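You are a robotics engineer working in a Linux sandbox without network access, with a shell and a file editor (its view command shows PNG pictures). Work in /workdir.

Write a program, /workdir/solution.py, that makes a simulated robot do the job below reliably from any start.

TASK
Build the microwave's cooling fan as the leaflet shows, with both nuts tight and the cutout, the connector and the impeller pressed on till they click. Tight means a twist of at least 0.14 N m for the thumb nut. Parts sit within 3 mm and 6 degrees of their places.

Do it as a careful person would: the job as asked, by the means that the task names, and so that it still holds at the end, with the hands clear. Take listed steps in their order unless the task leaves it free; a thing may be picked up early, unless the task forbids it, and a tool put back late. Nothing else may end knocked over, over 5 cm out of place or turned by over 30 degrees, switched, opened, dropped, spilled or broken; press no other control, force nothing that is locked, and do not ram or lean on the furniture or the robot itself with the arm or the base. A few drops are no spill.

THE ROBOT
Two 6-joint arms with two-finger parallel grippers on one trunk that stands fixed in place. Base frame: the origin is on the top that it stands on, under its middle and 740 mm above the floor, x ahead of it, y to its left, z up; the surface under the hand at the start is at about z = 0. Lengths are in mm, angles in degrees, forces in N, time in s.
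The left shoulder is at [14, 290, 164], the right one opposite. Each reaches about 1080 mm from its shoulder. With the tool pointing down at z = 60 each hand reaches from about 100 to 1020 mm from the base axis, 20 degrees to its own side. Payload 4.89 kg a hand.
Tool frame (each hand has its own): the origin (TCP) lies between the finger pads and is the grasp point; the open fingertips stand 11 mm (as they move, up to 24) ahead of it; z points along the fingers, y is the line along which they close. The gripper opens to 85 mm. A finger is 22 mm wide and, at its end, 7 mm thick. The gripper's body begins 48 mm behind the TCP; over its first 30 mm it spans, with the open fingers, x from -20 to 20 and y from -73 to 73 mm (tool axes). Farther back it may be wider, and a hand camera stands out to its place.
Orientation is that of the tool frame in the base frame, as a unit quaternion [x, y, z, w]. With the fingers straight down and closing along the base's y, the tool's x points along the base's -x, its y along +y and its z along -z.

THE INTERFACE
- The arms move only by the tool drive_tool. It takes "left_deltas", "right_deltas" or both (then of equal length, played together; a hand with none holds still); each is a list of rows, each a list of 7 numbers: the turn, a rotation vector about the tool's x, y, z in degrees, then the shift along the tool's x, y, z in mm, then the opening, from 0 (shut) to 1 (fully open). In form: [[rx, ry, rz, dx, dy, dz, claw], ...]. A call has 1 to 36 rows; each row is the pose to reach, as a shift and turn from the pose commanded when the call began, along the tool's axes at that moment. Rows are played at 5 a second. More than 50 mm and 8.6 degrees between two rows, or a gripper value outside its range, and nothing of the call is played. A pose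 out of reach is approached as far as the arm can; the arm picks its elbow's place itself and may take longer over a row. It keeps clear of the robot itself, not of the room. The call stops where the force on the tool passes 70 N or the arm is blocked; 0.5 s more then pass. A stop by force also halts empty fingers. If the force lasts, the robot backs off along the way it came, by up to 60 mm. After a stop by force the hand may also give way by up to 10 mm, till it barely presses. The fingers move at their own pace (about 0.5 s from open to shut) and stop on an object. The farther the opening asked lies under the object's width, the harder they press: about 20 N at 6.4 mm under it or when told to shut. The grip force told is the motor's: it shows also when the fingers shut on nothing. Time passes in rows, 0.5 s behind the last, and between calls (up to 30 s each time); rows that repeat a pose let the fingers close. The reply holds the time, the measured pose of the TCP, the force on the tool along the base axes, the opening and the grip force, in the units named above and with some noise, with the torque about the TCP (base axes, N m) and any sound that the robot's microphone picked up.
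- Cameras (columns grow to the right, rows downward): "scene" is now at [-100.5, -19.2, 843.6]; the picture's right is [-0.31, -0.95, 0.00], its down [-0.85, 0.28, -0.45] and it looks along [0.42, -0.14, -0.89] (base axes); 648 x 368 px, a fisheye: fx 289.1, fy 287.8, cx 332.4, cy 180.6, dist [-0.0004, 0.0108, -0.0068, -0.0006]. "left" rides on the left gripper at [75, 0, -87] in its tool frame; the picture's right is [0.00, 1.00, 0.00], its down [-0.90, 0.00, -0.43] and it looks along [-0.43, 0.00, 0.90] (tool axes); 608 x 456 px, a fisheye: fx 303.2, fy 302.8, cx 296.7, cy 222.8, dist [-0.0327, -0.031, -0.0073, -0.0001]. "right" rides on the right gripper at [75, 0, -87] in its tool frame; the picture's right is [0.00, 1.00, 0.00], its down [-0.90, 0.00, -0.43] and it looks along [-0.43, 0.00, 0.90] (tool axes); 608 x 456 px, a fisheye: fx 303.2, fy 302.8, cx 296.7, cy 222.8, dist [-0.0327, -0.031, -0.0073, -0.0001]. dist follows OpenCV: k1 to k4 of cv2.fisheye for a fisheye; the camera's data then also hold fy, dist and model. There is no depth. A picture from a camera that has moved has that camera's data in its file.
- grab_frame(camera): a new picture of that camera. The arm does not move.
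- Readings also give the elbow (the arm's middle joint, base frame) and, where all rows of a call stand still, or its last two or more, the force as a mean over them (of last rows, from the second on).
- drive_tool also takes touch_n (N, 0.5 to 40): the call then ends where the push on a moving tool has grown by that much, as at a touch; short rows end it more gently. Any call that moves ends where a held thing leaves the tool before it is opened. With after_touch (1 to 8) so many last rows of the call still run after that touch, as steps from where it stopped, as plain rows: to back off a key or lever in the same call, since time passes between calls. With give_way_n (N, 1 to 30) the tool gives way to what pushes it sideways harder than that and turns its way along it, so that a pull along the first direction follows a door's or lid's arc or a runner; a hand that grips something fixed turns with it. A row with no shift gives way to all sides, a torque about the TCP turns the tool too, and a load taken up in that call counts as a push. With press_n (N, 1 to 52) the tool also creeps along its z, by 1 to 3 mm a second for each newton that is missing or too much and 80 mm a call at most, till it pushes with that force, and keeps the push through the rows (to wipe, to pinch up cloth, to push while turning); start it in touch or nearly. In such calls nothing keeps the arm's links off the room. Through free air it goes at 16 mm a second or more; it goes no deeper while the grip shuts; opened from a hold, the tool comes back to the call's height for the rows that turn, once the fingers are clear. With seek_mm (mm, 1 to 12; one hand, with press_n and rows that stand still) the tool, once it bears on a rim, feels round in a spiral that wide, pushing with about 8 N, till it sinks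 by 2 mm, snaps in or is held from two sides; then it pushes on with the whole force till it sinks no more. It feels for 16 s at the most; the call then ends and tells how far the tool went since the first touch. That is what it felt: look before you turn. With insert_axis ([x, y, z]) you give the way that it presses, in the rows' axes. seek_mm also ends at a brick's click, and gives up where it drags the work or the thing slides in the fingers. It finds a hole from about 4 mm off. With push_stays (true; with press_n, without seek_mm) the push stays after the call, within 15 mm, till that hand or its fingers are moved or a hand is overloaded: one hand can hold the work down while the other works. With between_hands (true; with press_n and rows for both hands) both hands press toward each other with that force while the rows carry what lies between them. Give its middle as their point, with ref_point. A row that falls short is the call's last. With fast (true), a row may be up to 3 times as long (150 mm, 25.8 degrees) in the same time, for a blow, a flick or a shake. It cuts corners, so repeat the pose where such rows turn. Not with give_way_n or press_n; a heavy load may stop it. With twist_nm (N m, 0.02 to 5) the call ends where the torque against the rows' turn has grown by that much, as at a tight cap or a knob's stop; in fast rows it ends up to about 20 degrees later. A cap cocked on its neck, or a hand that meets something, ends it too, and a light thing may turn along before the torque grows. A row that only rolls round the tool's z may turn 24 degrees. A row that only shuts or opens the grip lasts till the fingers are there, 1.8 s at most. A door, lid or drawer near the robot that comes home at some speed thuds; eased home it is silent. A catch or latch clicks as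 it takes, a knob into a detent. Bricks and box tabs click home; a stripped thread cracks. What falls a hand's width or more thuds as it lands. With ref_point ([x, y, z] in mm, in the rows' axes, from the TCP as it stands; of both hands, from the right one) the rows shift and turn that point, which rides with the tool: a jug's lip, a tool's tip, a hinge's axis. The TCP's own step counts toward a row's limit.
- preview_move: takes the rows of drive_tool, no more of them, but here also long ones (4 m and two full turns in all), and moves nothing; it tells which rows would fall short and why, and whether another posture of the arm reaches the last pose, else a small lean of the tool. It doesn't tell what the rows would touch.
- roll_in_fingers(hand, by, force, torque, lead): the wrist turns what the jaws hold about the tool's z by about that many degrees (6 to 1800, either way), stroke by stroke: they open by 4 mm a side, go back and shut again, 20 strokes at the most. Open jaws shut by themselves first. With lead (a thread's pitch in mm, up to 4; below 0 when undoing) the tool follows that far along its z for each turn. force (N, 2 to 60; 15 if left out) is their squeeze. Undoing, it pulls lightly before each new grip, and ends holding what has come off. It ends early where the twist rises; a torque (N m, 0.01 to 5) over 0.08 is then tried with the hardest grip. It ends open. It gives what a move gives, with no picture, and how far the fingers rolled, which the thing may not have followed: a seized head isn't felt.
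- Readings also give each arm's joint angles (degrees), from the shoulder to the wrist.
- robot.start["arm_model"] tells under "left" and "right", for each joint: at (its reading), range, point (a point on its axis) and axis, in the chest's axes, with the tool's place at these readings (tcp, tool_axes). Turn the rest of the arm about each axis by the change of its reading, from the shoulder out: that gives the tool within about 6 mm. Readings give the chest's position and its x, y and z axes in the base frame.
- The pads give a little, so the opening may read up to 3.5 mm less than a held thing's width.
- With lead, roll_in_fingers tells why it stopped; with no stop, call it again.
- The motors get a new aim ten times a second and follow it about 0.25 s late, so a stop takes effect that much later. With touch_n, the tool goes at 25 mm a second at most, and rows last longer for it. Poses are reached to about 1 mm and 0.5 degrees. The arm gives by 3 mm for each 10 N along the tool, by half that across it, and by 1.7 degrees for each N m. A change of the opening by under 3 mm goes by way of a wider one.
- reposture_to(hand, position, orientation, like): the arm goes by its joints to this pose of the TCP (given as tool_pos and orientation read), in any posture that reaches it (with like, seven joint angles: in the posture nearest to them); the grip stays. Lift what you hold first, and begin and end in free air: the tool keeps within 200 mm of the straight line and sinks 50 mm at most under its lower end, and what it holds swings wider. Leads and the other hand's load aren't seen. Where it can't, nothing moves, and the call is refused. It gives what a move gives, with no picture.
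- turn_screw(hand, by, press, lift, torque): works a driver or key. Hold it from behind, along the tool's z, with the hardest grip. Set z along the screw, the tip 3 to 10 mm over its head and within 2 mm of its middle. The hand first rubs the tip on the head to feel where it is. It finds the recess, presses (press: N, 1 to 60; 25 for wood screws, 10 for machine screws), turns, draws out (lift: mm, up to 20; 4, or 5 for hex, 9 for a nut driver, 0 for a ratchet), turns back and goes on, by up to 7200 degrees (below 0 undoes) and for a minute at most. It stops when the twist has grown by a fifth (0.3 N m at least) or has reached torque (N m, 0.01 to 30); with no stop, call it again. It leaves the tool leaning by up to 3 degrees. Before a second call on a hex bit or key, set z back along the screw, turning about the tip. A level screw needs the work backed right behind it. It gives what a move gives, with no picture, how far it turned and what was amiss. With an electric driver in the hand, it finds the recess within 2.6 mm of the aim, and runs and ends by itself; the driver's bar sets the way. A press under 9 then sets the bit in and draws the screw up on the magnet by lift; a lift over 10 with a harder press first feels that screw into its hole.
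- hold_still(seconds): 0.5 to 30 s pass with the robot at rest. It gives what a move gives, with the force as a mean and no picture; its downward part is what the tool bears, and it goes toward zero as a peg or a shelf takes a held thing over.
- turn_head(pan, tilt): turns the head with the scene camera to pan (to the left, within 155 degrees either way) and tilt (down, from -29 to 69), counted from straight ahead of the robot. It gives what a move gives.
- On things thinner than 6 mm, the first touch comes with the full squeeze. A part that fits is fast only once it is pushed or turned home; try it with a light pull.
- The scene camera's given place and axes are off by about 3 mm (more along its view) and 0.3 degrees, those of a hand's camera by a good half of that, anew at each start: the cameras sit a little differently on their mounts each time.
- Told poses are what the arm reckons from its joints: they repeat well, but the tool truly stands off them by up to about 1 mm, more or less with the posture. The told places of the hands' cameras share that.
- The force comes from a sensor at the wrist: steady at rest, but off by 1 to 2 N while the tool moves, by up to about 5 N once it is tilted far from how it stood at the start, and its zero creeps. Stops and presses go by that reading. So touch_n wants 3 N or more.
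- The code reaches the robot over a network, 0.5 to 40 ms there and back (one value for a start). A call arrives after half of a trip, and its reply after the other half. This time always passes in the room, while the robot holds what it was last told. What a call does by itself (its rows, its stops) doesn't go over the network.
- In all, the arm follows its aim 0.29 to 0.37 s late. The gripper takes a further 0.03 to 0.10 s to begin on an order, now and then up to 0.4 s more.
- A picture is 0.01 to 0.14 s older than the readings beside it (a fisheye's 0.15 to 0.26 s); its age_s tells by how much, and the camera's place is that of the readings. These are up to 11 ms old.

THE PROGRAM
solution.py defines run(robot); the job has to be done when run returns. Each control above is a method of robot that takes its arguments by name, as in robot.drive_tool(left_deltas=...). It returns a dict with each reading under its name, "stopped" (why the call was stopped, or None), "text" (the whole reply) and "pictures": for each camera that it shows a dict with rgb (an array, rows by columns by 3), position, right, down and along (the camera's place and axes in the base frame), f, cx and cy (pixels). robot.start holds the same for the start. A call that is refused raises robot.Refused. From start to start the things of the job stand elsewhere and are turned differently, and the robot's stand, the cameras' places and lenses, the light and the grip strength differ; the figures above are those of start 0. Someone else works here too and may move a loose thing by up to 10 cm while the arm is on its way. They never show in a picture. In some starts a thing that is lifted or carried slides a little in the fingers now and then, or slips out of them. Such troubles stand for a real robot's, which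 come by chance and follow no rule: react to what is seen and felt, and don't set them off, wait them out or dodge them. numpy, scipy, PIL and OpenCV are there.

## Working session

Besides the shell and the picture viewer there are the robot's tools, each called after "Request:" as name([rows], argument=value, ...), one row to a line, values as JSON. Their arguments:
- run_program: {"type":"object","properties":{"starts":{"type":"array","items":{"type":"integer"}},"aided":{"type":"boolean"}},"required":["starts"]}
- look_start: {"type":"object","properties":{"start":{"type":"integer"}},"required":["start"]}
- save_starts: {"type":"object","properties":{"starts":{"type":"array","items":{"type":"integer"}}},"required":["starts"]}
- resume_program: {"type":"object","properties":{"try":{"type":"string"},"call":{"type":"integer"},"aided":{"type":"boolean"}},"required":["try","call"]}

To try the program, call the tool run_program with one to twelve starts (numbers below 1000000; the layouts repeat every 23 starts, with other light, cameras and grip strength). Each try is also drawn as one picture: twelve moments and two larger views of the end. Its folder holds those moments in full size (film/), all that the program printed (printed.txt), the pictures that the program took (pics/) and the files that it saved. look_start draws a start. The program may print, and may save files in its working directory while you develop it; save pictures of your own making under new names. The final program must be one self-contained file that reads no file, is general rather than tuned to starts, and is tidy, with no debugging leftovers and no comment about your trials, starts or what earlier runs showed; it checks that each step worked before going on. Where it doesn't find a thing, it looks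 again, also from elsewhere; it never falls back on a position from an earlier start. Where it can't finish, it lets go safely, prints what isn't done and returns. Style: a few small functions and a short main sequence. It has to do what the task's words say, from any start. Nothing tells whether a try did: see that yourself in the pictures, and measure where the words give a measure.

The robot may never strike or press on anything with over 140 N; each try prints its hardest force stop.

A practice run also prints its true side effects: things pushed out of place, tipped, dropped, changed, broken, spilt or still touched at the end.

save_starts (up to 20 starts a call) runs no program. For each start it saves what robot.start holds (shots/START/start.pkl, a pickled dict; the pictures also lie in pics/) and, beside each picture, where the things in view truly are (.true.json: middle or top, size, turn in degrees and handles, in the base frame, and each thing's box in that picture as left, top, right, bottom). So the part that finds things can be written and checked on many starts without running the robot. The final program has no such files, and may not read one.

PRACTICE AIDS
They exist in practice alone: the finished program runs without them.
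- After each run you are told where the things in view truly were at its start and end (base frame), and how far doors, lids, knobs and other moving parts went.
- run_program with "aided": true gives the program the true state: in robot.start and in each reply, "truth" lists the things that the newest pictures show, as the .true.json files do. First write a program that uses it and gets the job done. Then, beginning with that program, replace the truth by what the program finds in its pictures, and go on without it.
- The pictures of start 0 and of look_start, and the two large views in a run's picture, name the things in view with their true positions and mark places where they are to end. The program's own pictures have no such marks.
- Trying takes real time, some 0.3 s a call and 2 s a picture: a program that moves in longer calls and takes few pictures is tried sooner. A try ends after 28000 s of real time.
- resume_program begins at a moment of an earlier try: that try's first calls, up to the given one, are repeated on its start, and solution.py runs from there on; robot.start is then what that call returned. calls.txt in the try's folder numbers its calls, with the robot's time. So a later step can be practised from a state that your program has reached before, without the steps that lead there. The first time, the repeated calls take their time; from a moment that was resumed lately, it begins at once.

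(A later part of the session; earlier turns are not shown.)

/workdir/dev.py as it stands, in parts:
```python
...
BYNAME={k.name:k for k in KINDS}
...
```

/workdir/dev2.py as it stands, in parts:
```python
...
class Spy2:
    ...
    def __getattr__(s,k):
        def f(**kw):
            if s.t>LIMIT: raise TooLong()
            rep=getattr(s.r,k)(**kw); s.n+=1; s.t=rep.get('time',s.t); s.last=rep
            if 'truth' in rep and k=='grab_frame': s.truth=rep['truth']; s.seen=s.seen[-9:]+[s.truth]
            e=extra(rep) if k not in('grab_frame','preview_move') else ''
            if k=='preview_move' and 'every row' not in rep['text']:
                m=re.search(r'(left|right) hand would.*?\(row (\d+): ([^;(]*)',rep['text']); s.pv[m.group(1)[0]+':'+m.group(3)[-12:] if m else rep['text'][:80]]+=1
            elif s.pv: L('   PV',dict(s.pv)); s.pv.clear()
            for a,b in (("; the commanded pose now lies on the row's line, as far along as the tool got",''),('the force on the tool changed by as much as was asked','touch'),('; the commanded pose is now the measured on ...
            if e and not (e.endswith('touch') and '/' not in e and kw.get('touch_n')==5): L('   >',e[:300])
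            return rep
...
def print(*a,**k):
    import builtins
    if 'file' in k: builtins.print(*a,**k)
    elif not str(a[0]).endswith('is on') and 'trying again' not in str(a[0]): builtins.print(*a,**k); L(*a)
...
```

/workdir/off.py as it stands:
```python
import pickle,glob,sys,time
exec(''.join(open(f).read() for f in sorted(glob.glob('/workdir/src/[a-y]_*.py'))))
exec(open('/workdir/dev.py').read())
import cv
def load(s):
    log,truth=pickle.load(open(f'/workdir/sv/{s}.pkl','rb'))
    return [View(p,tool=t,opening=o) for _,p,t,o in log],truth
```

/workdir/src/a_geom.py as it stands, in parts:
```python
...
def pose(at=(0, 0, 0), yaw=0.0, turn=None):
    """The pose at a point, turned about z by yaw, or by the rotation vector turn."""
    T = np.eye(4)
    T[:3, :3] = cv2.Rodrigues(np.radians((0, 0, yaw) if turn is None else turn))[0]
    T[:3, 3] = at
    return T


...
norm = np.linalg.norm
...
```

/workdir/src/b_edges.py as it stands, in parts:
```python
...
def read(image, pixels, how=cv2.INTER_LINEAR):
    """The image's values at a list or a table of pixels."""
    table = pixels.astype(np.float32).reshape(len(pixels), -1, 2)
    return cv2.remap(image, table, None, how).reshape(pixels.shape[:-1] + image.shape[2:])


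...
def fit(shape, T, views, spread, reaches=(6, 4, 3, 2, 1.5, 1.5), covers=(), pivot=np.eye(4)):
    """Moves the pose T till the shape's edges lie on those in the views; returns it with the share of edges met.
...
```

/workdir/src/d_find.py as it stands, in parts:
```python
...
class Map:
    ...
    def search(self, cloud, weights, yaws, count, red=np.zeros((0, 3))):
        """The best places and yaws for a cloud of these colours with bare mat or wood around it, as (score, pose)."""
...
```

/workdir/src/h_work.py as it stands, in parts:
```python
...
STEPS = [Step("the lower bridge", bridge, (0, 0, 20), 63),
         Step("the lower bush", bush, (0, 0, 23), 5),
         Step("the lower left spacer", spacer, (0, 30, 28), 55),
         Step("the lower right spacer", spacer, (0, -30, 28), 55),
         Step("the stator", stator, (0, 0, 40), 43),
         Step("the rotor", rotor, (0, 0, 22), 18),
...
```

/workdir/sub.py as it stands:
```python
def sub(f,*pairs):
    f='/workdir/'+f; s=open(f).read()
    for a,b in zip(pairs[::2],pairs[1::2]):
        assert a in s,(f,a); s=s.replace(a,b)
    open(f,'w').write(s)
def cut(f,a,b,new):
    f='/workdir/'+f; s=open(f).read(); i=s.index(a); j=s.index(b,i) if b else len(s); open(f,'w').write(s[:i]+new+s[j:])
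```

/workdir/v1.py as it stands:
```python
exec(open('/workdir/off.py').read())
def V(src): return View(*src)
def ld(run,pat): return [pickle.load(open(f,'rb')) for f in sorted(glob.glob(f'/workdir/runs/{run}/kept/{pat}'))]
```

```bash
cd /workdir; python3 - <<'E'
from sub import *
sub('dev2.py',"            if e and not (","            e=re.sub(r'stops so far: \\d+, the hardest at \\d+ N( / )?','',e)\n            if e and not (")
E
cat > tr.sh <<'E'
#!/bin/bash
# tr.sh run starts... : troubles only
r=$1; shift; for s in "$@"; do echo "#### $s"; grep -E "^ *[0-9]+ +[0-9]+ (TROUBLE|INJECT|near|onbase|seat|Stopped|stock.*MISSING \['|Traceback)" runs/${r}_start$s/log.txt | sed -E 's/ +/ /g; s/\[ /[/g; s/true-est/te/; s/bearing |nylon |bronze |thumb |motor |thermal |fan //g; s/stock .*MISSING/stock MISSING/' | cut -c1-150 | head -${N:-16}; done
E
chmod +x tr.sh
python3 - <<'E'
import glob,re,collections,numpy as np
D=collections.defaultdict(list)
for f in glob.glob('runs/0[23][0-9]_*/log.txt'):
    if f[5:8] in('020','021','022','023','029'): continue
    for l in open(f):
        m=re.search(r'seen (\S+) .*sh (\S+) (\S+) true-est \[([^\]]*)\] tilt (\d+)',l)
        if m:
            d=np.linalg.norm([float(x) for x in m.group(4).split()][:2]); D[m.group(1),d<(14 if 'shroud' in l else 6)].append((float(m.group(2)),float(m.group(3))))
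for k in sorted(D):
    a=np.array(D[k]); print(k,len(a),'far',np.percentile(a[:,0],[0,10,50,100]).round(2),'near',np.percentile(a[:,1],[0,10,50,100]).round(2))
E
```

```text
('[', np.False_) 15 far [0.08 0.71 0.81 0.84] near [0.03 0.33 0.77 0.83]
('[', np.True_) 191 far [0.21 0.61 0.79 0.97] near [0.3  0.6  0.78 0.97]
('[102.7', np.True_) 1 far [0.89 0.89 0.89 0.89] near [0.81 0.81 0.81 0.81]
('[103.8', np.True_) 1 far [0.64 0.64 0.64 0.64] near [0.78 0.78 0.78 0.78]
('[104.5', np.True_) 1 far [0.63 0.63 0.63 0.63] near [0.76 0.76 0.76 0.76]
('[104.7', np.True_) 2 far [0.6 0.6 0.6 0.6] near [0.76 0.76 0.76 0.76]
('[104.8', np.True_) 1 far [0.55 0.55 0.55 0.55] near [0.73 0.73 0.73 0.73]
('[109.2', np.True_) 1 far [0.97 0.97 0.97 0.97] near [0.86 0.86 0.86 0.86]
('[112.2', np.True_) 1 far [0.59 0.59 0.59 0.59] near [0.78 0.78 0.78 0.78]
('[113.1', np.True_) 1 far [0.64 0.64 0.64 0.64] near [0.8 0.8 0.8 0.8]
('[113.6', np.True_) 1 far [0.58 0.58 0.58 0.58] near [0.78 0.78 0.78 0.78]
('[114.3', np.True_) 1 far [0.89 0.89 0.89 0.89] near [0.84 0.84 0.84 0.84]
('[114.5', np.True_) 1 far [0.83 0.83 0.83 0.83] near [0.8 0.8 0.8 0.8]
('[114.8', np.True_) 2 far [0.64 0.64 0.65 0.66] near [0.74 0.74 0.74 0.75]
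('[115.4', np.True_) 1 far [0.56 0.56 0.56 0.56] near [0.71 0.71 0.71 0.71]
('[117.7', np.True_) 1 far [0.79 0.79 0.79 0.79] near [0.73 0.73 0.73 0.73]
('[118.1', np.True_) 1 far [0.84 0.84 0.84 0.84] near [0.75 0.75 0.75 0.75]
('[118.2', np.True_) 1 far [0.71 0.71 0.71 0.71] near [0.66 0.66 0.66 0.66]
('[120.6', np.True_) 1 far [0.94 0.94 0.94 0.94] near [0.85 0.85 0.85 0.85]
('[127.2', np.True_) 1 far [0.82 0.82 0.82 0.82] near [0.83 0.83 0.83 0.83]
('[130.', np.True_) 1 far [0.69 0.69 0.69 0.69] near [0.51 0.51 0.51 0.51]
('[131.3', np.True_) 1 far [0.79 0.79 0.79 0.79] near [0.84 0.84 0.84 0.84]
('[132.9', np.True_) 1 far [0.66 0.66 0.66 0.66] near [0.64 0.64 0.64 0.64]
('[133.1', np.True_) 1 far [0.87 0.87 0.87 0.87] near [0.78 0.78 0.78 0.78]
('[133.2', np.True_) 1 far [0.63 0.63 0.63 0.63] near [0.69 0.69 0.69 0.69]
('[133.3', np.True_) 1 far [0.92 0.92 0.92 0.92] near [0.87 0.87 0.87 0.87]
('[134.5', np.True_) 2 far [0.6  0.6  0.6  0.61] near [0.71 0.71 0.72 0.74]
('[136.2', np.False_) 1 far [0.94 0.94 0.94 0.94] near [0.09 0.09 0.09 0.09]
('[137.', np.True_) 1 far [0.59 0.59 0.59 0.59] near [0.66 0.66 0.66 0.66]
('[138.3', np.True_) 1 far [0.74 0.74 0.74 0.74] near [0.79 0.79 0.79 0.79]
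('[138.6', np.True_) 2 far [0.61 0.65 0.8  0.98] near [0.65 0.67 0.76 0.87]
('[139.', np.True_) 1 far [0.82 0.82 0.82 0.82] near [0.56 0.56 0.56 0.56]
('[141.9', np.True_) 1 far [0.81 0.81 0.81 0.81] near [0.63 0.63 0.63 0.63]
('[145.1', np.True_) 1 far [0.89 0.89 0.89 0.89] near [0.91 0.91 0.91 0.91]
('[145.7', np.True_) 2 far [0.89 0.9  0.93 0.97] near [0.83 0.83 0.84 0.86]
('[146.', np.True_) 1 far [0.64 0.64 0.64 0.64] near [0.73 0.73 0.73 0.73]
('[146.1', np.True_) 1 far [0.6 0.6 0.6 0.6] near [0.69 0.69 0.69 0.69]
('[146.4', np.True_) 1 far [0.93 0.93 0.93 0.93] near [0.81 0.81 0.81 0.81]
('[146.5', np.True_) 1 far [0.65 0.65 0.65 0.65] near [0.74 0.74 0.74 0.74]
('[147.3', np.True_) 1 far [0.62 0.62 0.62 0.62] near [0.79 0.79 0.79 0.79]
('[148.2', np.True_) 1 far [0.96 0.96 0.96 0.96] near [0.85 0.85 0.85 0.85]
('[148.8', np.True_) 1 far [0.95 0.95 0.95 0.95] near [0.87 0.87 0.87 0.87]
('[149.1', np.True_) 1 far [0.97 0.97 0.97 0.97] near [0.89 0.89 0.89 0.89]
('[149.2', np.True_) 1 far [0.87 0.87 0.87 0.87] near [0.78 0.78 0.78 0.78]
('[151.2', np.True_) 1 far [0.72 0.72 0.72 0.72] near [0.7 0.7 0.7 0.7]
('[151.7', np.True_) 1 far [0.89 0.89 0.89 0.89] near [0.82 0.82 0.82 0.82]
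('[153.1', np.True_) 1 far [0.64 0.64 0.64 0.64] near [0.82 0.82 0.82 0.82]
('[156.1', np.True_) 1 far [0.97 0.97 0.97 0.97] near [0.82 0.82 0.82 0.82]
('[156.4', np.True_) 1 far [0.98 0.98 0.98 0.98] near [0.8 0.8 0.8 0.8]
('[156.5', np.True_) 1 far [0.94 0.94 0.94 0.94] near [0.77 0.77 0.77 0.77]
('[157.3', np.True_) 1 far [0.64 0.64 0.64 0.64] near [0.64 0.64 0.64 0.64]
('[160.5', np.True_) 1 far [0.92 0.92 0.92 0.92] near [0.88 0.88 0.88 0.88]
('[160.6', np.True_) 1 far [0.83 0.83 0.83 0.83] near [0.86 0.86 0.86 0.86]
('[160.9', np.True_) 1 far [0.65 0.65 0.65 0.65] near [0.77 0.77 0.77 0.77]
('[161.2', np.True_) 1 far [0.91 0.91 0.91 0.91] near [0.86 0.86 0.86 0.86]
('[163.6', np.True_) 1 far [0.58 0.58 0.58 0.58] near [0.69 0.69 0.69 0.69]
('[164.1', np.True_) 1 far [0.64 0.64 0.64 0.64] near [0.7 0.7 0.7 0.7]
('[165.', np.True_) 1 far [0.79 0.79 0.79 0.79] near [0.78 0.78 0.78 0.78]
('[165.4', np.True_) 1 far [0.67 0.67 0.67 0.67] near [0.66 0.66 0.66 0.66]
('[165.9', np.True_) 1 far [0.64 0.64 0.64 0.64] near [0.7 0.7 0.7 0.7]
('[166.1', np.True_) 1 far [0.65 0.65 0.65 0.65] near [0.73 0.73 0.73 0.73]
('[166.5', np.True_) 2 far [0.62 0.62 0.62 0.62] near [0.69 0.7  0.72 0.74]
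('[166.9', np.True_) 1 far [0.73 0.73 0.73 0.73] near [0.83 0.83 0.83 0.83]
('[168.', np.True_) 1 far [0.69 0.69 0.69 0.69] near [0.73 0.73 0.73 0.73]
('[168.4', np.True_) 1 far [0.6 0.6 0.6 0.6] near [0.46 0.46 0.46 0.46]
('[168.5', np.True_) 1 far [0.7 0.7 0.7 0.7] near [0.77 0.77 0.77 0.77]
('[168.7', np.True_) 1 far [0.74 0.74 0.74 0.74] near [0.77 0.77 0.77 0.77]
('[170.6', np.True_) 2 far [0.62 0.64 0.72 0.82] near [0.73 0.73 0.74 0.76]
('[171.7', np.True_) 1 far [0.6 0.6 0.6 0.6] near [0.62 0.62 0.62 0.62]
('[172.5', np.True_) 1 far [0.76 0.76 0.76 0.76] near [0.81 0.81 0.81 0.81]
('[173.', np.True_) 1 far [0.52 0.52 0.52 0.52] near [0.62 0.62 0.62 0.62]
('[174.9', np.True_) 1 far [0.97 0.97 0.97 0.97] near [0.77 0.77 0.77 0.77]
('[176.5', np.True_) 1 far [0.78 0.78 0.78 0.78] near [0.93 0.93 0.93 0.93]
('[177.2', np.True_) 1 far [0.83 0.83 0.83 0.83] near [0.95 0.95 0.95 0.95]
('[177.3', np.True_) 1 far [0.88 0.88 0.88 0.88] near [0.96 0.96 0.96 0.96]
('[177.6', np.True_) 1 far [0.82 0.82 0.82 0.82] near [0.94 0.94 0.94 0.94]
('[178.7', np.True_) 1 far [0.59 0.59 0.59 0.59] near [0.61 0.61 0.61 0.61]
('[180.6', np.True_) 1 far [0.48 0.48 0.48 0.48] near [0.8 0.8 0.8 0.8]
('[181.7', np.True_) 1 far [0.62 0.62 0.62 0.62] near [0.79 0.79 0.79 0.79]
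('[182.5', np.True_) 1 far [0.59 0.59 0.59 0.59] near [0.76 0.76 0.76 0.76]
('[183.9', np.True_) 1 far [0.76 0.76 0.76 0.76] near [0.64 0.64 0.64 0.64]
('[186.7', np.True_) 1 far [0.73 0.73 0.73 0.73] near [0.73 0.73 0.73 0.73]
('[186.8', np.True_) 1 far [0.86 0.86 0.86 0.86] near [0.84 0.84 0.84 0.84]
('[187.8', np.True_) 1 far [0.91 0.91 0.91 0.91] near [0.87 0.87 0.87 0.87]
('[187.9', np.True_) 1 far [0.58 0.58 0.58 0.58] near [0.59 0.59 0.59 0.59]
('[188.8', np.True_) 1 far [0.86 0.86 0.86 0.86] near [0.85 0.85 0.85 0.85]
('[189.8', np.True_) 1 far [0.86 0.86 0.86 0.86] near [0.86 0.86 0.86 0.86]
('[190.7', np.True_) 1 far [0.83 0.83 0.83 0.83] near [0.8 0.8 0.8 0.8]
('[190.8', np.True_) 1 far [0.67 0.67 0.67 0.67] near [0.75 0.75 0.75 0.75]
('[191.3', np.True_) 1 far [0.98 0.98 0.98 0.98] near [0.84 0.84 0.84 0.84]
('[193.3', np.True_) 1 far [0.75 0.75 0.75 0.75] near [0.74 0.74 0.74 0.74]
('[194.7', np.True_) 1 far [0.57 0.57 0.57 0.57] near [0.58 0.58 0.58 0.58]
('[195.6', np.True_) 1 far [0.68 0.68 0.68 0.68] near [0.7 0.7 0.7 0.7]
('[197.6', np.True_) 1 far [0.74 0.74 0.74 0.74] near [0.54 0.54 0.54 0.54]
('[197.8', np.True_) 1 far [0.56 0.56 0.56 0.56] near [0.76 0.76 0.76 0.76]
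('[201.5', np.True_) 1 far [0.78 0.78 0.78 0.78] near [0.73 0.73 0.73 0.73]
('[201.8', np.True_) 1 far [0.65 0.65 0.65 0.65] near [0.66 0.66 0.66 0.66]
('[202.4', np.True_) 1 far [0.59 0.59 0.59 0.59] near [0.6 0.6 0.6 0.6]
('[202.6', np.True_) 1 far [0.52 0.52 0.52 0.52] near [0.51 0.51 0.51 0.51]
('[206.2', np.True_) 1 far [0.96 0.96 0.96 0.96] near [0.98 0.98 0.98 0.98]
('[207.1', np.True_) 1 far [0.93 0.93 0.93 0.93] near [0.93 0.93 0.93 0.93]
('[208.2', np.True_) 1 far [0.89 0.89 0.89 0.89] near [0.81 0.81 0.81 0.81]
('[209.', np.True_) 1 far [0.9 0.9 0.9 0.9] near [0.9 0.9 0.9 0.9]
('[209.1', np.True_) 1 far [0.43 0.43 0.43 0.43] near [0.66 0.66 0.66 0.66]
('[212.8', np.True_) 2 far [0.82 0.83 0.86 0.91] near [0.8  0.8  0.82 0.85]
('[213.', np.True_) 1 far [0.85 0.85 0.85 0.85] near [0.81 0.81 0.81 0.81]
('[217.', np.True_) 1 far [0.69 0.69 0.69 0.69] near [0.56 0.56 0.56 0.56]
('[218.1', np.True_) 1 far [0.9 0.9 0.9 0.9] near [0.74 0.74 0.74 0.74]
('[218.4', np.True_) 1 far [0.94 0.94 0.94 0.94] near [0.93 0.93 0.93 0.93]
('[218.9', np.True_) 1 far [0.88 0.88 0.88 0.88] near [0.83 0.83 0.83 0.83]
('[219.', np.True_) 1 far [0.84 0.84 0.84 0.84] near [0.81 0.81 0.81 0.81]
('[219.6', np.True_) 1 far [0.83 0.83 0.83 0.83] near [0.8 0.8 0.8 0.8]
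('[219.7', np.True_) 1 far [0.78 0.78 0.78 0.78] near [0.77 0.77 0.77 0.77]
('[219.8', np.True_) 1 far [0.9 0.9 0.9 0.9] near [0.9 0.9 0.9 0.9]
('[219.9', np.True_) 1 far [0.76 0.76 0.76 0.76] near [0.79 0.79 0.79 0.79]
('[220.1', np.True_) 2 far [0.78 0.78 0.78 0.78] near [0.73 0.73 0.74 0.76]
('[220.7', np.True_) 2 far [0.77 0.78 0.81 0.85] near [0.72 0.73 0.77 0.82]
('[220.8', np.True_) 2 far [0.81 0.81 0.82 0.83] near [0.78 0.8  0.86 0.93]
('[221.3', np.True_) 1 far [0.79 0.79 0.79 0.79] near [0.83 0.83 0.83 0.83]
('[221.7', np.True_) 1 far [0.95 0.95 0.95 0.95] near [0.81 0.81 0.81 0.81]
('[222.9', np.True_) 1 far [0.88 0.88 0.88 0.88] near [0.87 0.87 0.87 0.87]
('[223.2', np.True_) 1 far [0.96 0.96 0.96 0.96] near [0.95 0.95 0.95 0.95]
('[224.3', np.True_) 1 far [0.97 0.97 0.97 0.97] near [0.9 0.9 0.9 0.9]
('[226.6', np.True_) 1 far [0.6 0.6 0.6 0.6] near [0.71 0.71 0.71 0.71]
('[231.3', np.True_) 1 far [0.72 0.72 0.72 0.72] near [0.67 0.67 0.67 0.67]
('[233.1', np.True_) 1 far [0.77 0.77 0.77 0.77] near [0.53 0.53 0.53 0.53]
('[233.9', np.True_) 1 far [0.69 0.69 0.69 0.69] near [0.68 0.68 0.68 0.68]
('[235.', np.True_) 1 far [0.6 0.6 0.6 0.6] near [0.73 0.73 0.73 0.73]
('[235.4', np.True_) 2 far [0.66 0.69 0.81 0.96] near [0.78 0.79 0.84 0.91]
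('[235.6', np.True_) 1 far [0.91 0.91 0.91 0.91] near [0.93 0.93 0.93 0.93]
('[235.8', np.True_) 1 far [0.93 0.93 0.93 0.93] near [0.88 0.88 0.88 0.88]
('[236.1', np.True_) 1 far [0.6 0.6 0.6 0.6] near [0.76 0.76 0.76 0.76]
('[239.', np.True_) 1 far [0.94 0.94 0.94 0.94] near [0.89 0.89 0.89 0.89]
('[241.9', np.True_) 1 far [0.63 0.63 0.63 0.63] near [0.68 0.68 0.68 0.68]
('[243.9', np.True_) 2 far [0.9  0.9  0.91 0.92] near [0.91 0.91 0.92 0.92]
('[244.1', np.True_) 1 far [0.85 0.85 0.85 0.85] near [0.87 0.87 0.87 0.87]
('[244.3', np.True_) 2 far [0.9  0.91 0.94 0.97] near [0.8  0.81 0.86 0.93]
('[244.4', np.True_) 1 far [0.81 0.81 0.81 0.81] near [0.79 0.79 0.79 0.79]
('[246.4', np.True_) 1 far [0.71 0.71 0.71 0.71] near [0.73 0.73 0.73 0.73]
('[249.3', np.True_) 1 far [0.62 0.62 0.62 0.62] near [0.73 0.73 0.73 0.73]
('[250.7', np.True_) 1 far [0.87 0.87 0.87 0.87] near [0.8 0.8 0.8 0.8]
('[250.8', np.True_) 1 far [0.88 0.88 0.88 0.88] near [0.8 0.8 0.8 0.8]
('[251.5', np.True_) 1 far [0.87 0.87 0.87 0.87] near [0.8 0.8 0.8 0.8]
('[256.1', np.True_) 1 far [0.66 0.66 0.66 0.66] near [0.74 0.74 0.74 0.74]
('[258.4', np.True_) 1 far [0.96 0.96 0.96 0.96] near [0.84 0.84 0.84 0.84]
('[259.2', np.True_) 1 far [0.6 0.6 0.6 0.6] near [0.76 0.76 0.76 0.76]
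('[259.4', np.True_) 1 far [0.92 0.92 0.92 0.92] near [0.92 0.92 0.92 0.92]
('[259.6', np.True_) 1 far [0.85 0.85 0.85 0.85] near [0.82 0.82 0.82 0.82]
('[259.8', np.True_) 1 far [0.94 0.94 0.94 0.94] near [0.93 0.93 0.93 0.93]
('[260.4', np.True_) 1 far [0.73 0.73 0.73 0.73] near [0.55 0.55 0.55 0.55]
('[263.6', np.True_) 1 far [0.68 0.68 0.68 0.68] near [0.75 0.75 0.75 0.75]
('[266.2', np.True_) 1 far [0.75 0.75 0.75 0.75] near [0.83 0.83 0.83 0.83]
('[266.5', np.True_) 1 far [0.79 0.79 0.79 0.79] near [0.78 0.78 0.78 0.78]
('[266.6', np.True_) 1 far [0.87 0.87 0.87 0.87] near [0.77 0.77 0.77 0.77]
('[266.8', np.True_) 1 far [0.84 0.84 0.84 0.84] near [0.78 0.78 0.78 0.78]
('[269.1', np.True_) 1 far [0.89 0.89 0.89 0.89] near [0.86 0.86 0.86 0.86]
('[269.5', np.True_) 1 far [0.96 0.96 0.96 0.96] near [0.94 0.94 0.94 0.94]
('[270.', np.True_) 1 far [0.88 0.88 0.88 0.88] near [0.86 0.86 0.86 0.86]
('[270.4', np.True_) 1 far [0.83 0.83 0.83 0.83] near [0.81 0.81 0.81 0.81]
('[271.4', np.True_) 1 far [0.66 0.66 0.66 0.66] near [0.69 0.69 0.69 0.69]
('[274.1', np.True_) 1 far [0.96 0.96 0.96 0.96] near [0.92 0.92 0.92 0.92]
('[274.5', np.True_) 1 far [0.93 0.93 0.93 0.93] near [0.97 0.97 0.97 0.97]
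('[274.6', np.True_) 2 far [0.62 0.64 0.74 0.87] near [0.67 0.7  0.8  0.92]
('[275.1', np.True_) 2 far [0.66 0.68 0.75 0.84] near [0.57 0.6  0.7  0.82]
('[283.1', np.True_) 1 far [0.95 0.95 0.95 0.95] near [0.83 0.83 0.83 0.83]
('[286.2', np.True_) 1 far [0.71 0.71 0.71 0.71] near [0.76 0.76 0.76 0.76]
('[286.3', np.True_) 1 far [0.66 0.66 0.66 0.66] near [0.71 0.71 0.71 0.71]
('[287.', np.True_) 1 far [0.73 0.73 0.73 0.73] near [0.79 0.79 0.79 0.79]
('[287.1', np.True_) 1 far [0.63 0.63 0.63 0.63] near [0.44 0.44 0.44 0.44]
('[287.3', np.True_) 1 far [0.53 0.53 0.53 0.53] near [0.36 0.36 0.36 0.36]
('[287.4', np.True_) 1 far [0.49 0.49 0.49 0.49] near [0.63 0.63 0.63 0.63]
('[287.7', np.True_) 1 far [0.63 0.63 0.63 0.63] near [0.73 0.73 0.73 0.73]
('[288.', np.True_) 1 far [0.87 0.87 0.87 0.87] near [0.88 0.88 0.88 0.88]
('[288.2', np.True_) 1 far [0.65 0.65 0.65 0.65] near [0.52 0.52 0.52 0.52]
('[289.6', np.True_) 1 far [0.86 0.86 0.86 0.86] near [0.85 0.85 0.85 0.85]
('[297.', np.True_) 1 far [0.94 0.94 0.94 0.94] near [0.9 0.9 0.9 0.9]
('[297.2', np.True_) 1 far [0.95 0.95 0.95 0.95] near [0.83 0.83 0.83 0.83]
('[297.3', np.True_) 1 far [0.88 0.88 0.88 0.88] near [0.8 0.8 0.8 0.8]
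('[299.2', np.True_) 1 far [0.64 0.64 0.64 0.64] near [0.74 0.74 0.74 0.74]
('[300.', np.True_) 1 far [0.61 0.61 0.61 0.61] near [0.78 0.78 0.78 0.78]
('[300.7', np.True_) 1 far [0.75 0.75 0.75 0.75] near [0.78 0.78 0.78 0.78]
('[300.9', np.True_) 1 far [0.98 0.98 0.98 0.98] near [0.84 0.84 0.84 0.84]
('[303.', np.True_) 1 far [0.62 0.62 0.62 0.62] near [0.74 0.74 0.74 0.74]
('[303.2', np.True_) 1 far [0.61 0.61 0.61 0.61] near [0.77 0.77 0.77 0.77]
('[307.', np.True_) 1 far [0.9 0.9 0.9 0.9] near [0.92 0.92 0.92 0.92]
('[307.7', np.True_) 1 far [0.92 0.92 0.92 0.92] near [0.95 0.95 0.95 0.95]
('[310.1', np.True_) 1 far [0.81 0.81 0.81 0.81] near [0.81 0.81 0.81 0.81]
('[311.9', np.True_) 1 far [0.75 0.75 0.75 0.75] near [0.77 0.77 0.77 0.77]
('[312.3', np.True_) 1 far [0.75 0.75 0.75 0.75] near [0.64 0.64 0.64 0.64]
('[313.2', np.True_) 1 far [0.76 0.76 0.76 0.76] near [0.79 0.79 0.79 0.79]
('[313.8', np.True_) 1 far [0.79 0.79 0.79 0.79] near [0.72 0.72 0.72 0.72]
('[314.8', np.True_) 1 far [0.78 0.78 0.78 0.78] near [0.79 0.79 0.79 0.79]
('[315.8', np.True_) 1 far [0.74 0.74 0.74 0.74] near [0.65 0.65 0.65 0.65]
('[316.3', np.True_) 1 far [0.98 0.98 0.98 0.98] near [0.92 0.92 0.92 0.92]
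('[316.4', np.True_) 1 far [0.75 0.75 0.75 0.75] near [0.77 0.77 0.77 0.77]
('[316.9', np.True_) 2 far [0.76 0.76 0.78 0.79] near [0.72 0.72 0.74 0.77]
('[317.8', np.True_) 1 far [0.78 0.78 0.78 0.78] near [0.79 0.79 0.79 0.79]
('[318.', np.True_) 1 far [0.76 0.76 0.76 0.76] near [0.78 0.78 0.78 0.78]
('[318.5', np.True_) 1 far [0.72 0.72 0.72 0.72] near [0.65 0.65 0.65 0.65]
('[318.8', np.True_) 1 far [0.68 0.68 0.68 0.68] near [0.65 0.65 0.65 0.65]
('[319.4', np.True_) 1 far [0.63 0.63 0.63 0.63] near [0.75 0.75 0.75 0.75]
('[322.5', np.True_) 1 far [0.69 0.69 0.69 0.69] near [0.68 0.68 0.68 0.68]
('[323.1', np.True_) 1 far [0.81 0.81 0.81 0.81] near [0.85 0.85 0.85 0.85]
('[323.6', np.True_) 1 far [0.69 0.69 0.69 0.69] near [0.71 0.71 0.71 0.71]
('[324.1', np.True_) 1 far [0.67 0.67 0.67 0.67] near [0.74 0.74 0.74 0.74]
('[324.6', np.True_) 1 far [0.91 0.91 0.91 0.91] near [0.9 0.9 0.9 0.9]
('[328.2', np.True_) 1 far [0.9 0.9 0.9 0.9] near [0.81 0.81 0.81 0.81]
('[333.9', np.True_) 1 far [0.65 0.65 0.65 0.65] near [0.66 0.66 0.66 0.66]
('[334.1', np.True_) 1 far [0.59 0.59 0.59 0.59] near [0.68 0.68 0.68 0.68]
('[334.3', np.True_) 2 far [0.54 0.58 0.76 0.97] near [0.66 0.68 0.77 0.88]
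('[334.8', np.True_) 1 far [0.68 0.68 0.68 0.68] near [0.79 0.79 0.79 0.79]
('[335.', np.True_) 1 far [0.7 0.7 0.7 0.7] near [0.7 0.7 0.7 0.7]
('[339.3', np.True_) 1 far [0.82 0.82 0.82 0.82] near [0.76 0.76 0.76 0.76]
('[339.6', np.True_) 1 far [0.83 0.83 0.83 0.83] near [0.78 0.78 0.78 0.78]
('[355.3', np.True_) 1 far [0.71 0.71 0.71 0.71] near [0.79 0.79 0.79 0.79]
('[356.1', np.True_) 1 far [0.66 0.66 0.66 0.66] near [0.68 0.68 0.68 0.68]
('[356.3', np.True_) 1 far [0.72 0.72 0.72 0.72] near [0.77 0.77 0.77 0.77]
('[356.6', np.True_) 2 far [0.54 0.58 0.76 0.98] near [0.58 0.62 0.76 0.94]
('[358.', np.True_) 1 far [0.97 0.97 0.97 0.97] near [0.95 0.95 0.95 0.95]
('[359.4', np.True_) 1 far [0.76 0.76 0.76 0.76] near [0.79 0.79 0.79 0.79]
('[359.6', np.True_) 1 far [0.75 0.75 0.75 0.75] near [0.7 0.7 0.7 0.7]
('[359.7', np.True_) 1 far [0.73 0.73 0.73 0.73] near [0.7 0.7 0.7 0.7]
('[359.8', np.True_) 1 far [0.65 0.65 0.65 0.65] near [0.74 0.74 0.74 0.74]
('[369.4', np.True_) 1 far [0.65 0.65 0.65 0.65] near [0.66 0.66 0.66 0.66]
('[371.3', np.True_) 1 far [0.63 0.63 0.63 0.63] near [0.74 0.74 0.74 0.74]
('[375.', np.True_) 1 far [0.58 0.58 0.58 0.58] near [0.7 0.7 0.7 0.7]
('[377.8', np.True_) 1 far [0.58 0.58 0.58 0.58] near [0.76 0.76 0.76 0.76]
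('[378.3', np.True_) 1 far [0.87 0.87 0.87 0.87] near [0.86 0.86 0.86 0.86]
('[378.5', np.True_) 1 far [0.62 0.62 0.62 0.62] near [0.72 0.72 0.72 0.72]
('[379.', np.True_) 1 far [0.61 0.61 0.61 0.61] near [0.75 0.75 0.75 0.75]
('[383.6', np.True_) 1 far [0.98 0.98 0.98 0.98] near [0.89 0.89 0.89 0.89]
('[391.1', np.True_) 1 far [0.98 0.98 0.98 0.98] near [0.87 0.87 0.87 0.87]
('[394.3', np.True_) 1 far [0.66 0.66 0.66 0.66] near [0.66 0.66 0.66 0.66]
('[400.', np.True_) 1 far [0.97 0.97 0.97 0.97] near [0.94 0.94 0.94 0.94]
('[401.2', np.True_) 1 far [0.97 0.97 0.97 0.97] near [0.9 0.9 0.9 0.9]
('[401.8', np.True_) 1 far [0.86 0.86 0.86 0.86] near [0.78 0.78 0.78 0.78]
('[402.', np.True_) 1 far [0.91 0.91 0.91 0.91] near [0.94 0.94 0.94 0.94]
('[402.3', np.True_) 1 far [0.9 0.9 0.9 0.9] near [0.84 0.84 0.84 0.84]
('[403.3', np.True_) 1 far [0.78 0.78 0.78 0.78] near [0.75 0.75 0.75 0.75]
('[404.9', np.True_) 1 far [0.98 0.98 0.98 0.98] near [0.89 0.89 0.89 0.89]
('[405.4', np.True_) 1 far [0.89 0.89 0.89 0.89] near [0.84 0.84 0.84 0.84]
('[405.7', np.True_) 1 far [0.98 0.98 0.98 0.98] near [0.93 0.93 0.93 0.93]
('[406.1', np.False_) 1 far [0.98 0.98 0.98 0.98] near [0.03 0.03 0.03 0.03]
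('[407.9', np.True_) 1 far [0.91 0.91 0.91 0.91] near [0.86 0.86 0.86 0.86]
('[408.', np.True_) 1 far [0.82 0.82 0.82 0.82] near [0.8 0.8 0.8 0.8]
('[408.3', np.True_) 1 far [0.91 0.91 0.91 0.91] near [0.85 0.85 0.85 0.85]
('[409.2', np.True_) 1 far [0.91 0.91 0.91 0.91] near [0.92 0.92 0.92 0.92]
('[409.5', np.True_) 1 far [0.77 0.77 0.77 0.77] near [0.6 0.6 0.6 0.6]
('[410.6', np.True_) 1 far [0.63 0.63 0.63 0.63] near [0.69 0.69 0.69 0.69]
('[413.8', np.True_) 1 far [0.81 0.81 0.81 0.81] near [0.78 0.78 0.78 0.78]
('[416.2', np.True_) 1 far [0.78 0.78 0.78 0.78] near [0.69 0.69 0.69 0.69]
('[416.4', np.True_) 1 far [0.81 0.81 0.81 0.81] near [0.76 0.76 0.76 0.76]
('[418.2', np.True_) 1 far [0.62 0.62 0.62 0.62] near [0.69 0.69 0.69 0.69]
('[419.1', np.True_) 2 far [0.61 0.61 0.62 0.63] near [0.63 0.64 0.68 0.74]
('[421.6', np.True_) 1 far [0.85 0.85 0.85 0.85] near [0.85 0.85 0.85 0.85]
('[421.8', np.True_) 1 far [0.84 0.84 0.84 0.84] near [0.83 0.83 0.83 0.83]
('[424.7', np.True_) 1 far [0.54 0.54 0.54 0.54] near [0.61 0.61 0.61 0.61]
('[425.1', np.True_) 1 far [0.51 0.51 0.51 0.51] near [0.61 0.61 0.61 0.61]
('[429.3', np.True_) 1 far [0.75 0.75 0.75 0.75] near [0.71 0.71 0.71 0.71]
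('[436.6', np.True_) 1 far [0.69 0.69 0.69 0.69] near [0.77 0.77 0.77 0.77]
('[437.', np.True_) 1 far [0.7 0.7 0.7 0.7] near [0.75 0.75 0.75 0.75]
('[437.8', np.False_) 1 far [0.12 0.12 0.12 0.12] near [0.08 0.08 0.08 0.08]
('[439.2', np.True_) 1 far [0.65 0.65 0.65 0.65] near [0.67 0.67 0.67 0.67]
('[439.4', np.True_) 1 far [0.77 0.77 0.77 0.77] near [0.8 0.8 0.8 0.8]
('[439.7', np.True_) 1 far [0.83 0.83 0.83 0.83] near [0.82 0.82 0.82 0.82]
('[440.', np.True_) 1 far [0.74 0.74 0.74 0.74] near [0.5 0.5 0.5 0.5]
('[440.8', np.True_) 1 far [0.96 0.96 0.96 0.96] near [0.92 0.92 0.92 0.92]
('[441.1', np.True_) 1 far [0.89 0.89 0.89 0.89] near [0.84 0.84 0.84 0.84]
('[441.4', np.False_) 1 far [0.98 0.98 0.98 0.98] near [0.01 0.01 0.01 0.01]
('[445.6', np.True_) 1 far [0.65 0.65 0.65 0.65] near [0.74 0.74 0.74 0.74]
('[446.', np.True_) 1 far [0.63 0.63 0.63 0.63] near [0.74 0.74 0.74 0.74]
('[453.', np.True_) 1 far [0.98 0.98 0.98 0.98] near [0.94 0.94 0.94 0.94]
('[453.9', np.True_) 1 far [0.56 0.56 0.56 0.56] near [0.64 0.64 0.64 0.64]
('[454.2', np.True_) 1 far [0.94 0.94 0.94 0.94] near [0.92 0.92 0.92 0.92]
('[459.3', np.True_) 1 far [0.6 0.6 0.6 0.6] near [0.71 0.71 0.71 0.71]
('[459.6', np.True_) 1 far [0.6 0.6 0.6 0.6] near [0.73 0.73 0.73 0.73]
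('[459.7', np.True_) 2 far [0.65 0.65 0.66 0.67] near [0.75 0.75 0.75 0.75]
('[459.9', np.True_) 1 far [0.85 0.85 0.85 0.85] near [0.78 0.78 0.78 0.78]
('[462.9', np.True_) 1 far [0.7 0.7 0.7 0.7] near [0.75 0.75 0.75 0.75]
('[464.7', np.True_) 1 far [0.83 0.83 0.83 0.83] near [0.71 0.71 0.71 0.71]
('[465.4', np.True_) 1 far [0.98 0.98 0.98 0.98] near [0.94 0.94 0.94 0.94]
('[465.7', np.True_) 2 far [0.89 0.89 0.91 0.93] near [0.87 0.88 0.9  0.92]
('[467.1', np.True_) 1 far [0.63 0.63 0.63 0.63] near [0.75 0.75 0.75 0.75]
('[469.4', np.True_) 1 far [0.97 0.97 0.97 0.97] near [0.96 0.96 0.96 0.96]
('[471.2', np.True_) 1 far [0.97 0.97 0.97 0.97] near [0.97 0.97 0.97 0.97]
('[474.3', np.True_) 1 far [0.98 0.98 0.98 0.98] near [0.93 0.93 0.93 0.93]
('[476.3', np.True_) 1 far [0.64 0.64 0.64 0.64] near [0.77 0.77 0.77 0.77]
('[477.1', np.True_) 1 far [0.61 0.61 0.61 0.61] near [0.74 0.74 0.74 0.74]
('[477.2', np.True_) 1 far [0.97 0.97 0.97 0.97] near [0.92 0.92 0.92 0.92]
('[479.9', np.True_) 1 far [0.98 0.98 0.98 0.98] near [0.94 0.94 0.94 0.94]
('[480.5', np.True_) 1 far [0.98 0.98 0.98 0.98] near [0.95 0.95 0.95 0.95]
('[480.7', np.True_) 1 far [0.87 0.87 0.87 0.87] near [0.88 0.88 0.88 0.88]
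('[497.2', np.True_) 2 far [0.82 0.82 0.82 0.82] near [0.77 0.78 0.8  0.83]
('[498.', np.True_) 1 far [0.73 0.73 0.73 0.73] near [0.65 0.65 0.65 0.65]
('[498.3', np.True_) 1 far [0.93 0.93 0.93 0.93] near [0.98 0.98 0.98 0.98]
('[499.6', np.True_) 1 far [0.93 0.93 0.93 0.93] near [0.82 0.82 0.82 0.82]
('[499.7', np.True_) 1 far [0.87 0.87 0.87 0.87] near [0.84 0.84 0.84 0.84]
('[501.8', np.True_) 1 far [0.97 0.97 0.97 0.97] near [0.94 0.94 0.94 0.94]
('[504.2', np.False_) 1 far [0.94 0.94 0.94 0.94] near [0.02 0.02 0.02 0.02]
('[504.5', np.True_) 2 far [0.97 0.97 0.98 0.98] near [0.96 0.96 0.97 0.98]
('[505.3', np.True_) 1 far [0.67 0.67 0.67 0.67] near [0.62 0.62 0.62 0.62]
('[516.1', np.True_) 1 far [0.87 0.87 0.87 0.87] near [0.85 0.85 0.85 0.85]
('[516.2', np.True_) 1 far [0.98 0.98 0.98 0.98] near [0.93 0.93 0.93 0.93]
('[533.3', np.True_) 1 far [0.87 0.87 0.87 0.87] near [0.82 0.82 0.82 0.82]
('[534.1', np.True_) 1 far [0.82 0.82 0.82 0.82] near [0.7 0.7 0.7 0.7]
('[73.7', np.True_) 1 far [0.54 0.54 0.54 0.54] near [0.76 0.76 0.76 0.76]
('[76.1', np.True_) 1 far [0.8 0.8 0.8 0.8] near [0.77 0.77 0.77 0.77]
('[76.6', np.True_) 1 far [0.83 0.83 0.83 0.83] near [0.78 0.78 0.78 0.78]
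('[88.', np.True_) 1 far [0.16 0.16 0.16 0.16] near [0.69 0.69 0.69 0.69]
('[91.4', np.True_) 1 far [0.57 0.57 0.57 0.57] near [0.67 0.67 0.67 0.67]
('bridge', np.False_) 1 far [0.17 0.17 0.17 0.17] near [0.14 0.14 0.14 0.14]
('bridge', np.True_) 30 far [0.31 0.57 0.62 0.7 ] near [0.55 0.66 0.71 0.76]
('bush', np.False_) 6 far [0.06 0.2  0.4  0.87] near [0.04 0.05 0.28 0.37]
('bush', np.True_) 22 far [0.74 0.78 0.85 0.9 ] near [0.66 0.68 0.8  0.87]
('bush#0', np.False_) 13 far [0.04 0.14 0.26 0.44] near [0.03 0.14 0.3  0.57]
('connector', np.False_) 6 far [0.22 0.24 0.3  0.41] near [0.27 0.29 0.37 0.4 ]
('connector', np.True_) 12 far [0.22 0.23 0.48 0.74] near [0.29 0.31 0.55 0.86]
('connector#1', np.False_) 2 far [0.38 0.38 0.4  0.43] near [0.31 0.31 0.32 0.33]
('connector#1', np.True_) 2 far [0.43 0.44 0.45 0.48] near [0.34 0.35 0.38 0.43]
('connector#2', np.False_) 3 far [0.29 0.3  0.32 0.39] near [0.26 0.27 0.32 0.43]
('connector#2', np.True_) 2 far [0.39 0.39 0.4  0.42] near [0.29 0.29 0.31 0.33]
('connector#3', np.False_) 3 far [0.35 0.37 0.45 0.58] near [0.26 0.27 0.29 0.34]
('connector#3', np.True_) 1 far [0.34 0.34 0.34 0.34] near [0.43 0.43 0.43 0.43]
('cutout', np.True_) 14 far [0.72 0.74 0.83 0.9 ] near [0.67 0.67 0.82 0.9 ]
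('impeller', np.True_) 8 far [0.76 0.77 0.81 0.84] near [0.67 0.68 0.78 0.84]
('nut', np.True_) 27 far [0.67 0.74 0.82 0.91] near [0.65 0.71 0.78 0.87]
('nut#0', np.True_) 1 far [0.75 0.75 0.75 0.75] near [0.63 0.63 0.63 0.63]
('rotor', np.False_) 1 far [0.11 0.11 0.11 0.11] near [0.14 0.14 0.14 0.14]
('rotor', np.True_) 9 far [0.53 0.55 0.62 0.75] near [0.42 0.54 0.67 0.73]
('shroud', np.True_) 6 far [0.75 0.75 0.79 0.85] near [0.74 0.75 0.78 0.82]
('spacer', np.True_) 51 far [0.76 0.86 0.95 0.98] near [0.4  0.81 0.92 0.98]
('stator', np.False_) 1 far [0.19 0.19 0.19 0.19] near [0.13 0.13 0.13 0.13]
('stator', np.True_) 13 far [0.52 0.63 0.7  0.75] near [0.59 0.64 0.68 0.77]
```

```bash
cd /workdir
python3 - <<'E' | head -30
import glob,re,collections,numpy as np
o=[]
for f in sorted(glob.glob('runs/0[23][0-9]_*/log.txt')):
    if f[5:8] in('020','021','022','023','029'): continue
    on=False; r=[]
    for l in open(f):
        if '=====' in l: on='connector' in l
        m=re.search(r' sight .* tilt (\d+)',l)
        if on and m: r.append(m.group(1))
    if r: o.append(f[5:8]+'/'+f.split('start')[1].split('/')[0]+':'+','.join(r[:3]))
print(' '.join(o))
E
cat > e20.py <<'E'
exec(open('v1.py').read())
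cv2.setNumThreads(1)
D=collections.defaultdict(lambda:([],[]))
for r in '030_start21 030_start11 030_start35 030_start13 028_start16 028_start17 028_start48 028_start56'.split():
    P=ld(r,'*put.pkl')
    for k,(src,name,T,base,built,truth) in enumerate(P):
        v=V(src); cov=[(BYNAME[n].shape,S) for n,S in built]; i=len(built)
        f=lambda sh,S,c:fit(sh,S,[v],(1.5,1.5,0,0,0,1),(4,3,2,1.5),c)[1]
        D[i][0].append(f(BYNAME[name].shape,T,cov))
        if i<15: s=STEPS[i+1]; D[i+1][1].append(f(s.kind.shape,base@pose(s.seat),cov+[(BYNAME[name].shape,T)]))
for i in sorted(D): print(STEPS[i].name[4:].ljust(20),'on',np.sort(D[i][0]).round(2)[:4],'empty',np.sort(D[i][1]).round(2)[-4:])
E
OMP_NUM_THREADS=1 python3 e20.py | head -20
```

```text
024/1:1 024/4:0 024/5:2 024/6:0 024/9:1 027/11:46,85,90 027/12:0 027/13:1 027/14:1 027/15:1 027/23:0 027/25:0 027/26:0 027/33:1 028/16:1 028/17:0 028/18:0 028/19:0 028/21:0 028/48:2 028/54:1 028/56:1 030/11:1 030/13:0 030/20:26 030/21:1 030/28:1 030/35:2
lower bridge         on [0.48 0.52 0.53 0.56] empty []
lower bush           on [0.5  0.57 0.59 0.6 ] empty [0.39 0.44 0.47 0.49]
lower left spacer    on [0.5  0.58 0.61 0.65] empty [0.25 0.26 0.28 0.32]
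lower right spacer   on [0.52 0.54 0.62 0.66] empty [0.26 0.31 0.46 0.46]
stator               on [0.57 0.6  0.63 0.63] empty [0.14 0.17 0.18 0.18]
rotor                on [0.39 0.49 0.53 0.59] empty [0.18 0.18 0.19 0.2 ]
upper left spacer    on [0.54 0.54 0.55 0.61] empty [0.21 0.21 0.26 0.3 ]
upper right spacer   on [0.53 0.56 0.6  0.63] empty [0.18 0.19 0.21 0.26]
upper bridge         on [0.63 0.63 0.63 0.65] empty [0.29 0.3  0.31 0.39]
upper bush           on [0.55 0.57 0.62 0.66] empty [0.34 0.39 0.4  0.41]
left thumb nut       on [0.8  0.84 0.86 0.87] empty [0.22 0.25 0.3  0.31]
right thumb nut      on [0.74 0.77 0.81 0.85] empty [0.24 0.3  0.41 0.41]
connector            on [0.45 0.48 0.53 0.57] empty [0.44 0.51 0.53 0.53]
cutout               on [0.66 0.67 0.69 0.69] empty [0.39 0.4  0.44 0.49]
impeller             on [0.7  0.71 0.73 0.75] empty [0.15 0.16 0.17 0.19]
shroud               on [0.56 0.58 0.59 0.63] empty [0.08 0.1  0.1  0.14]
```

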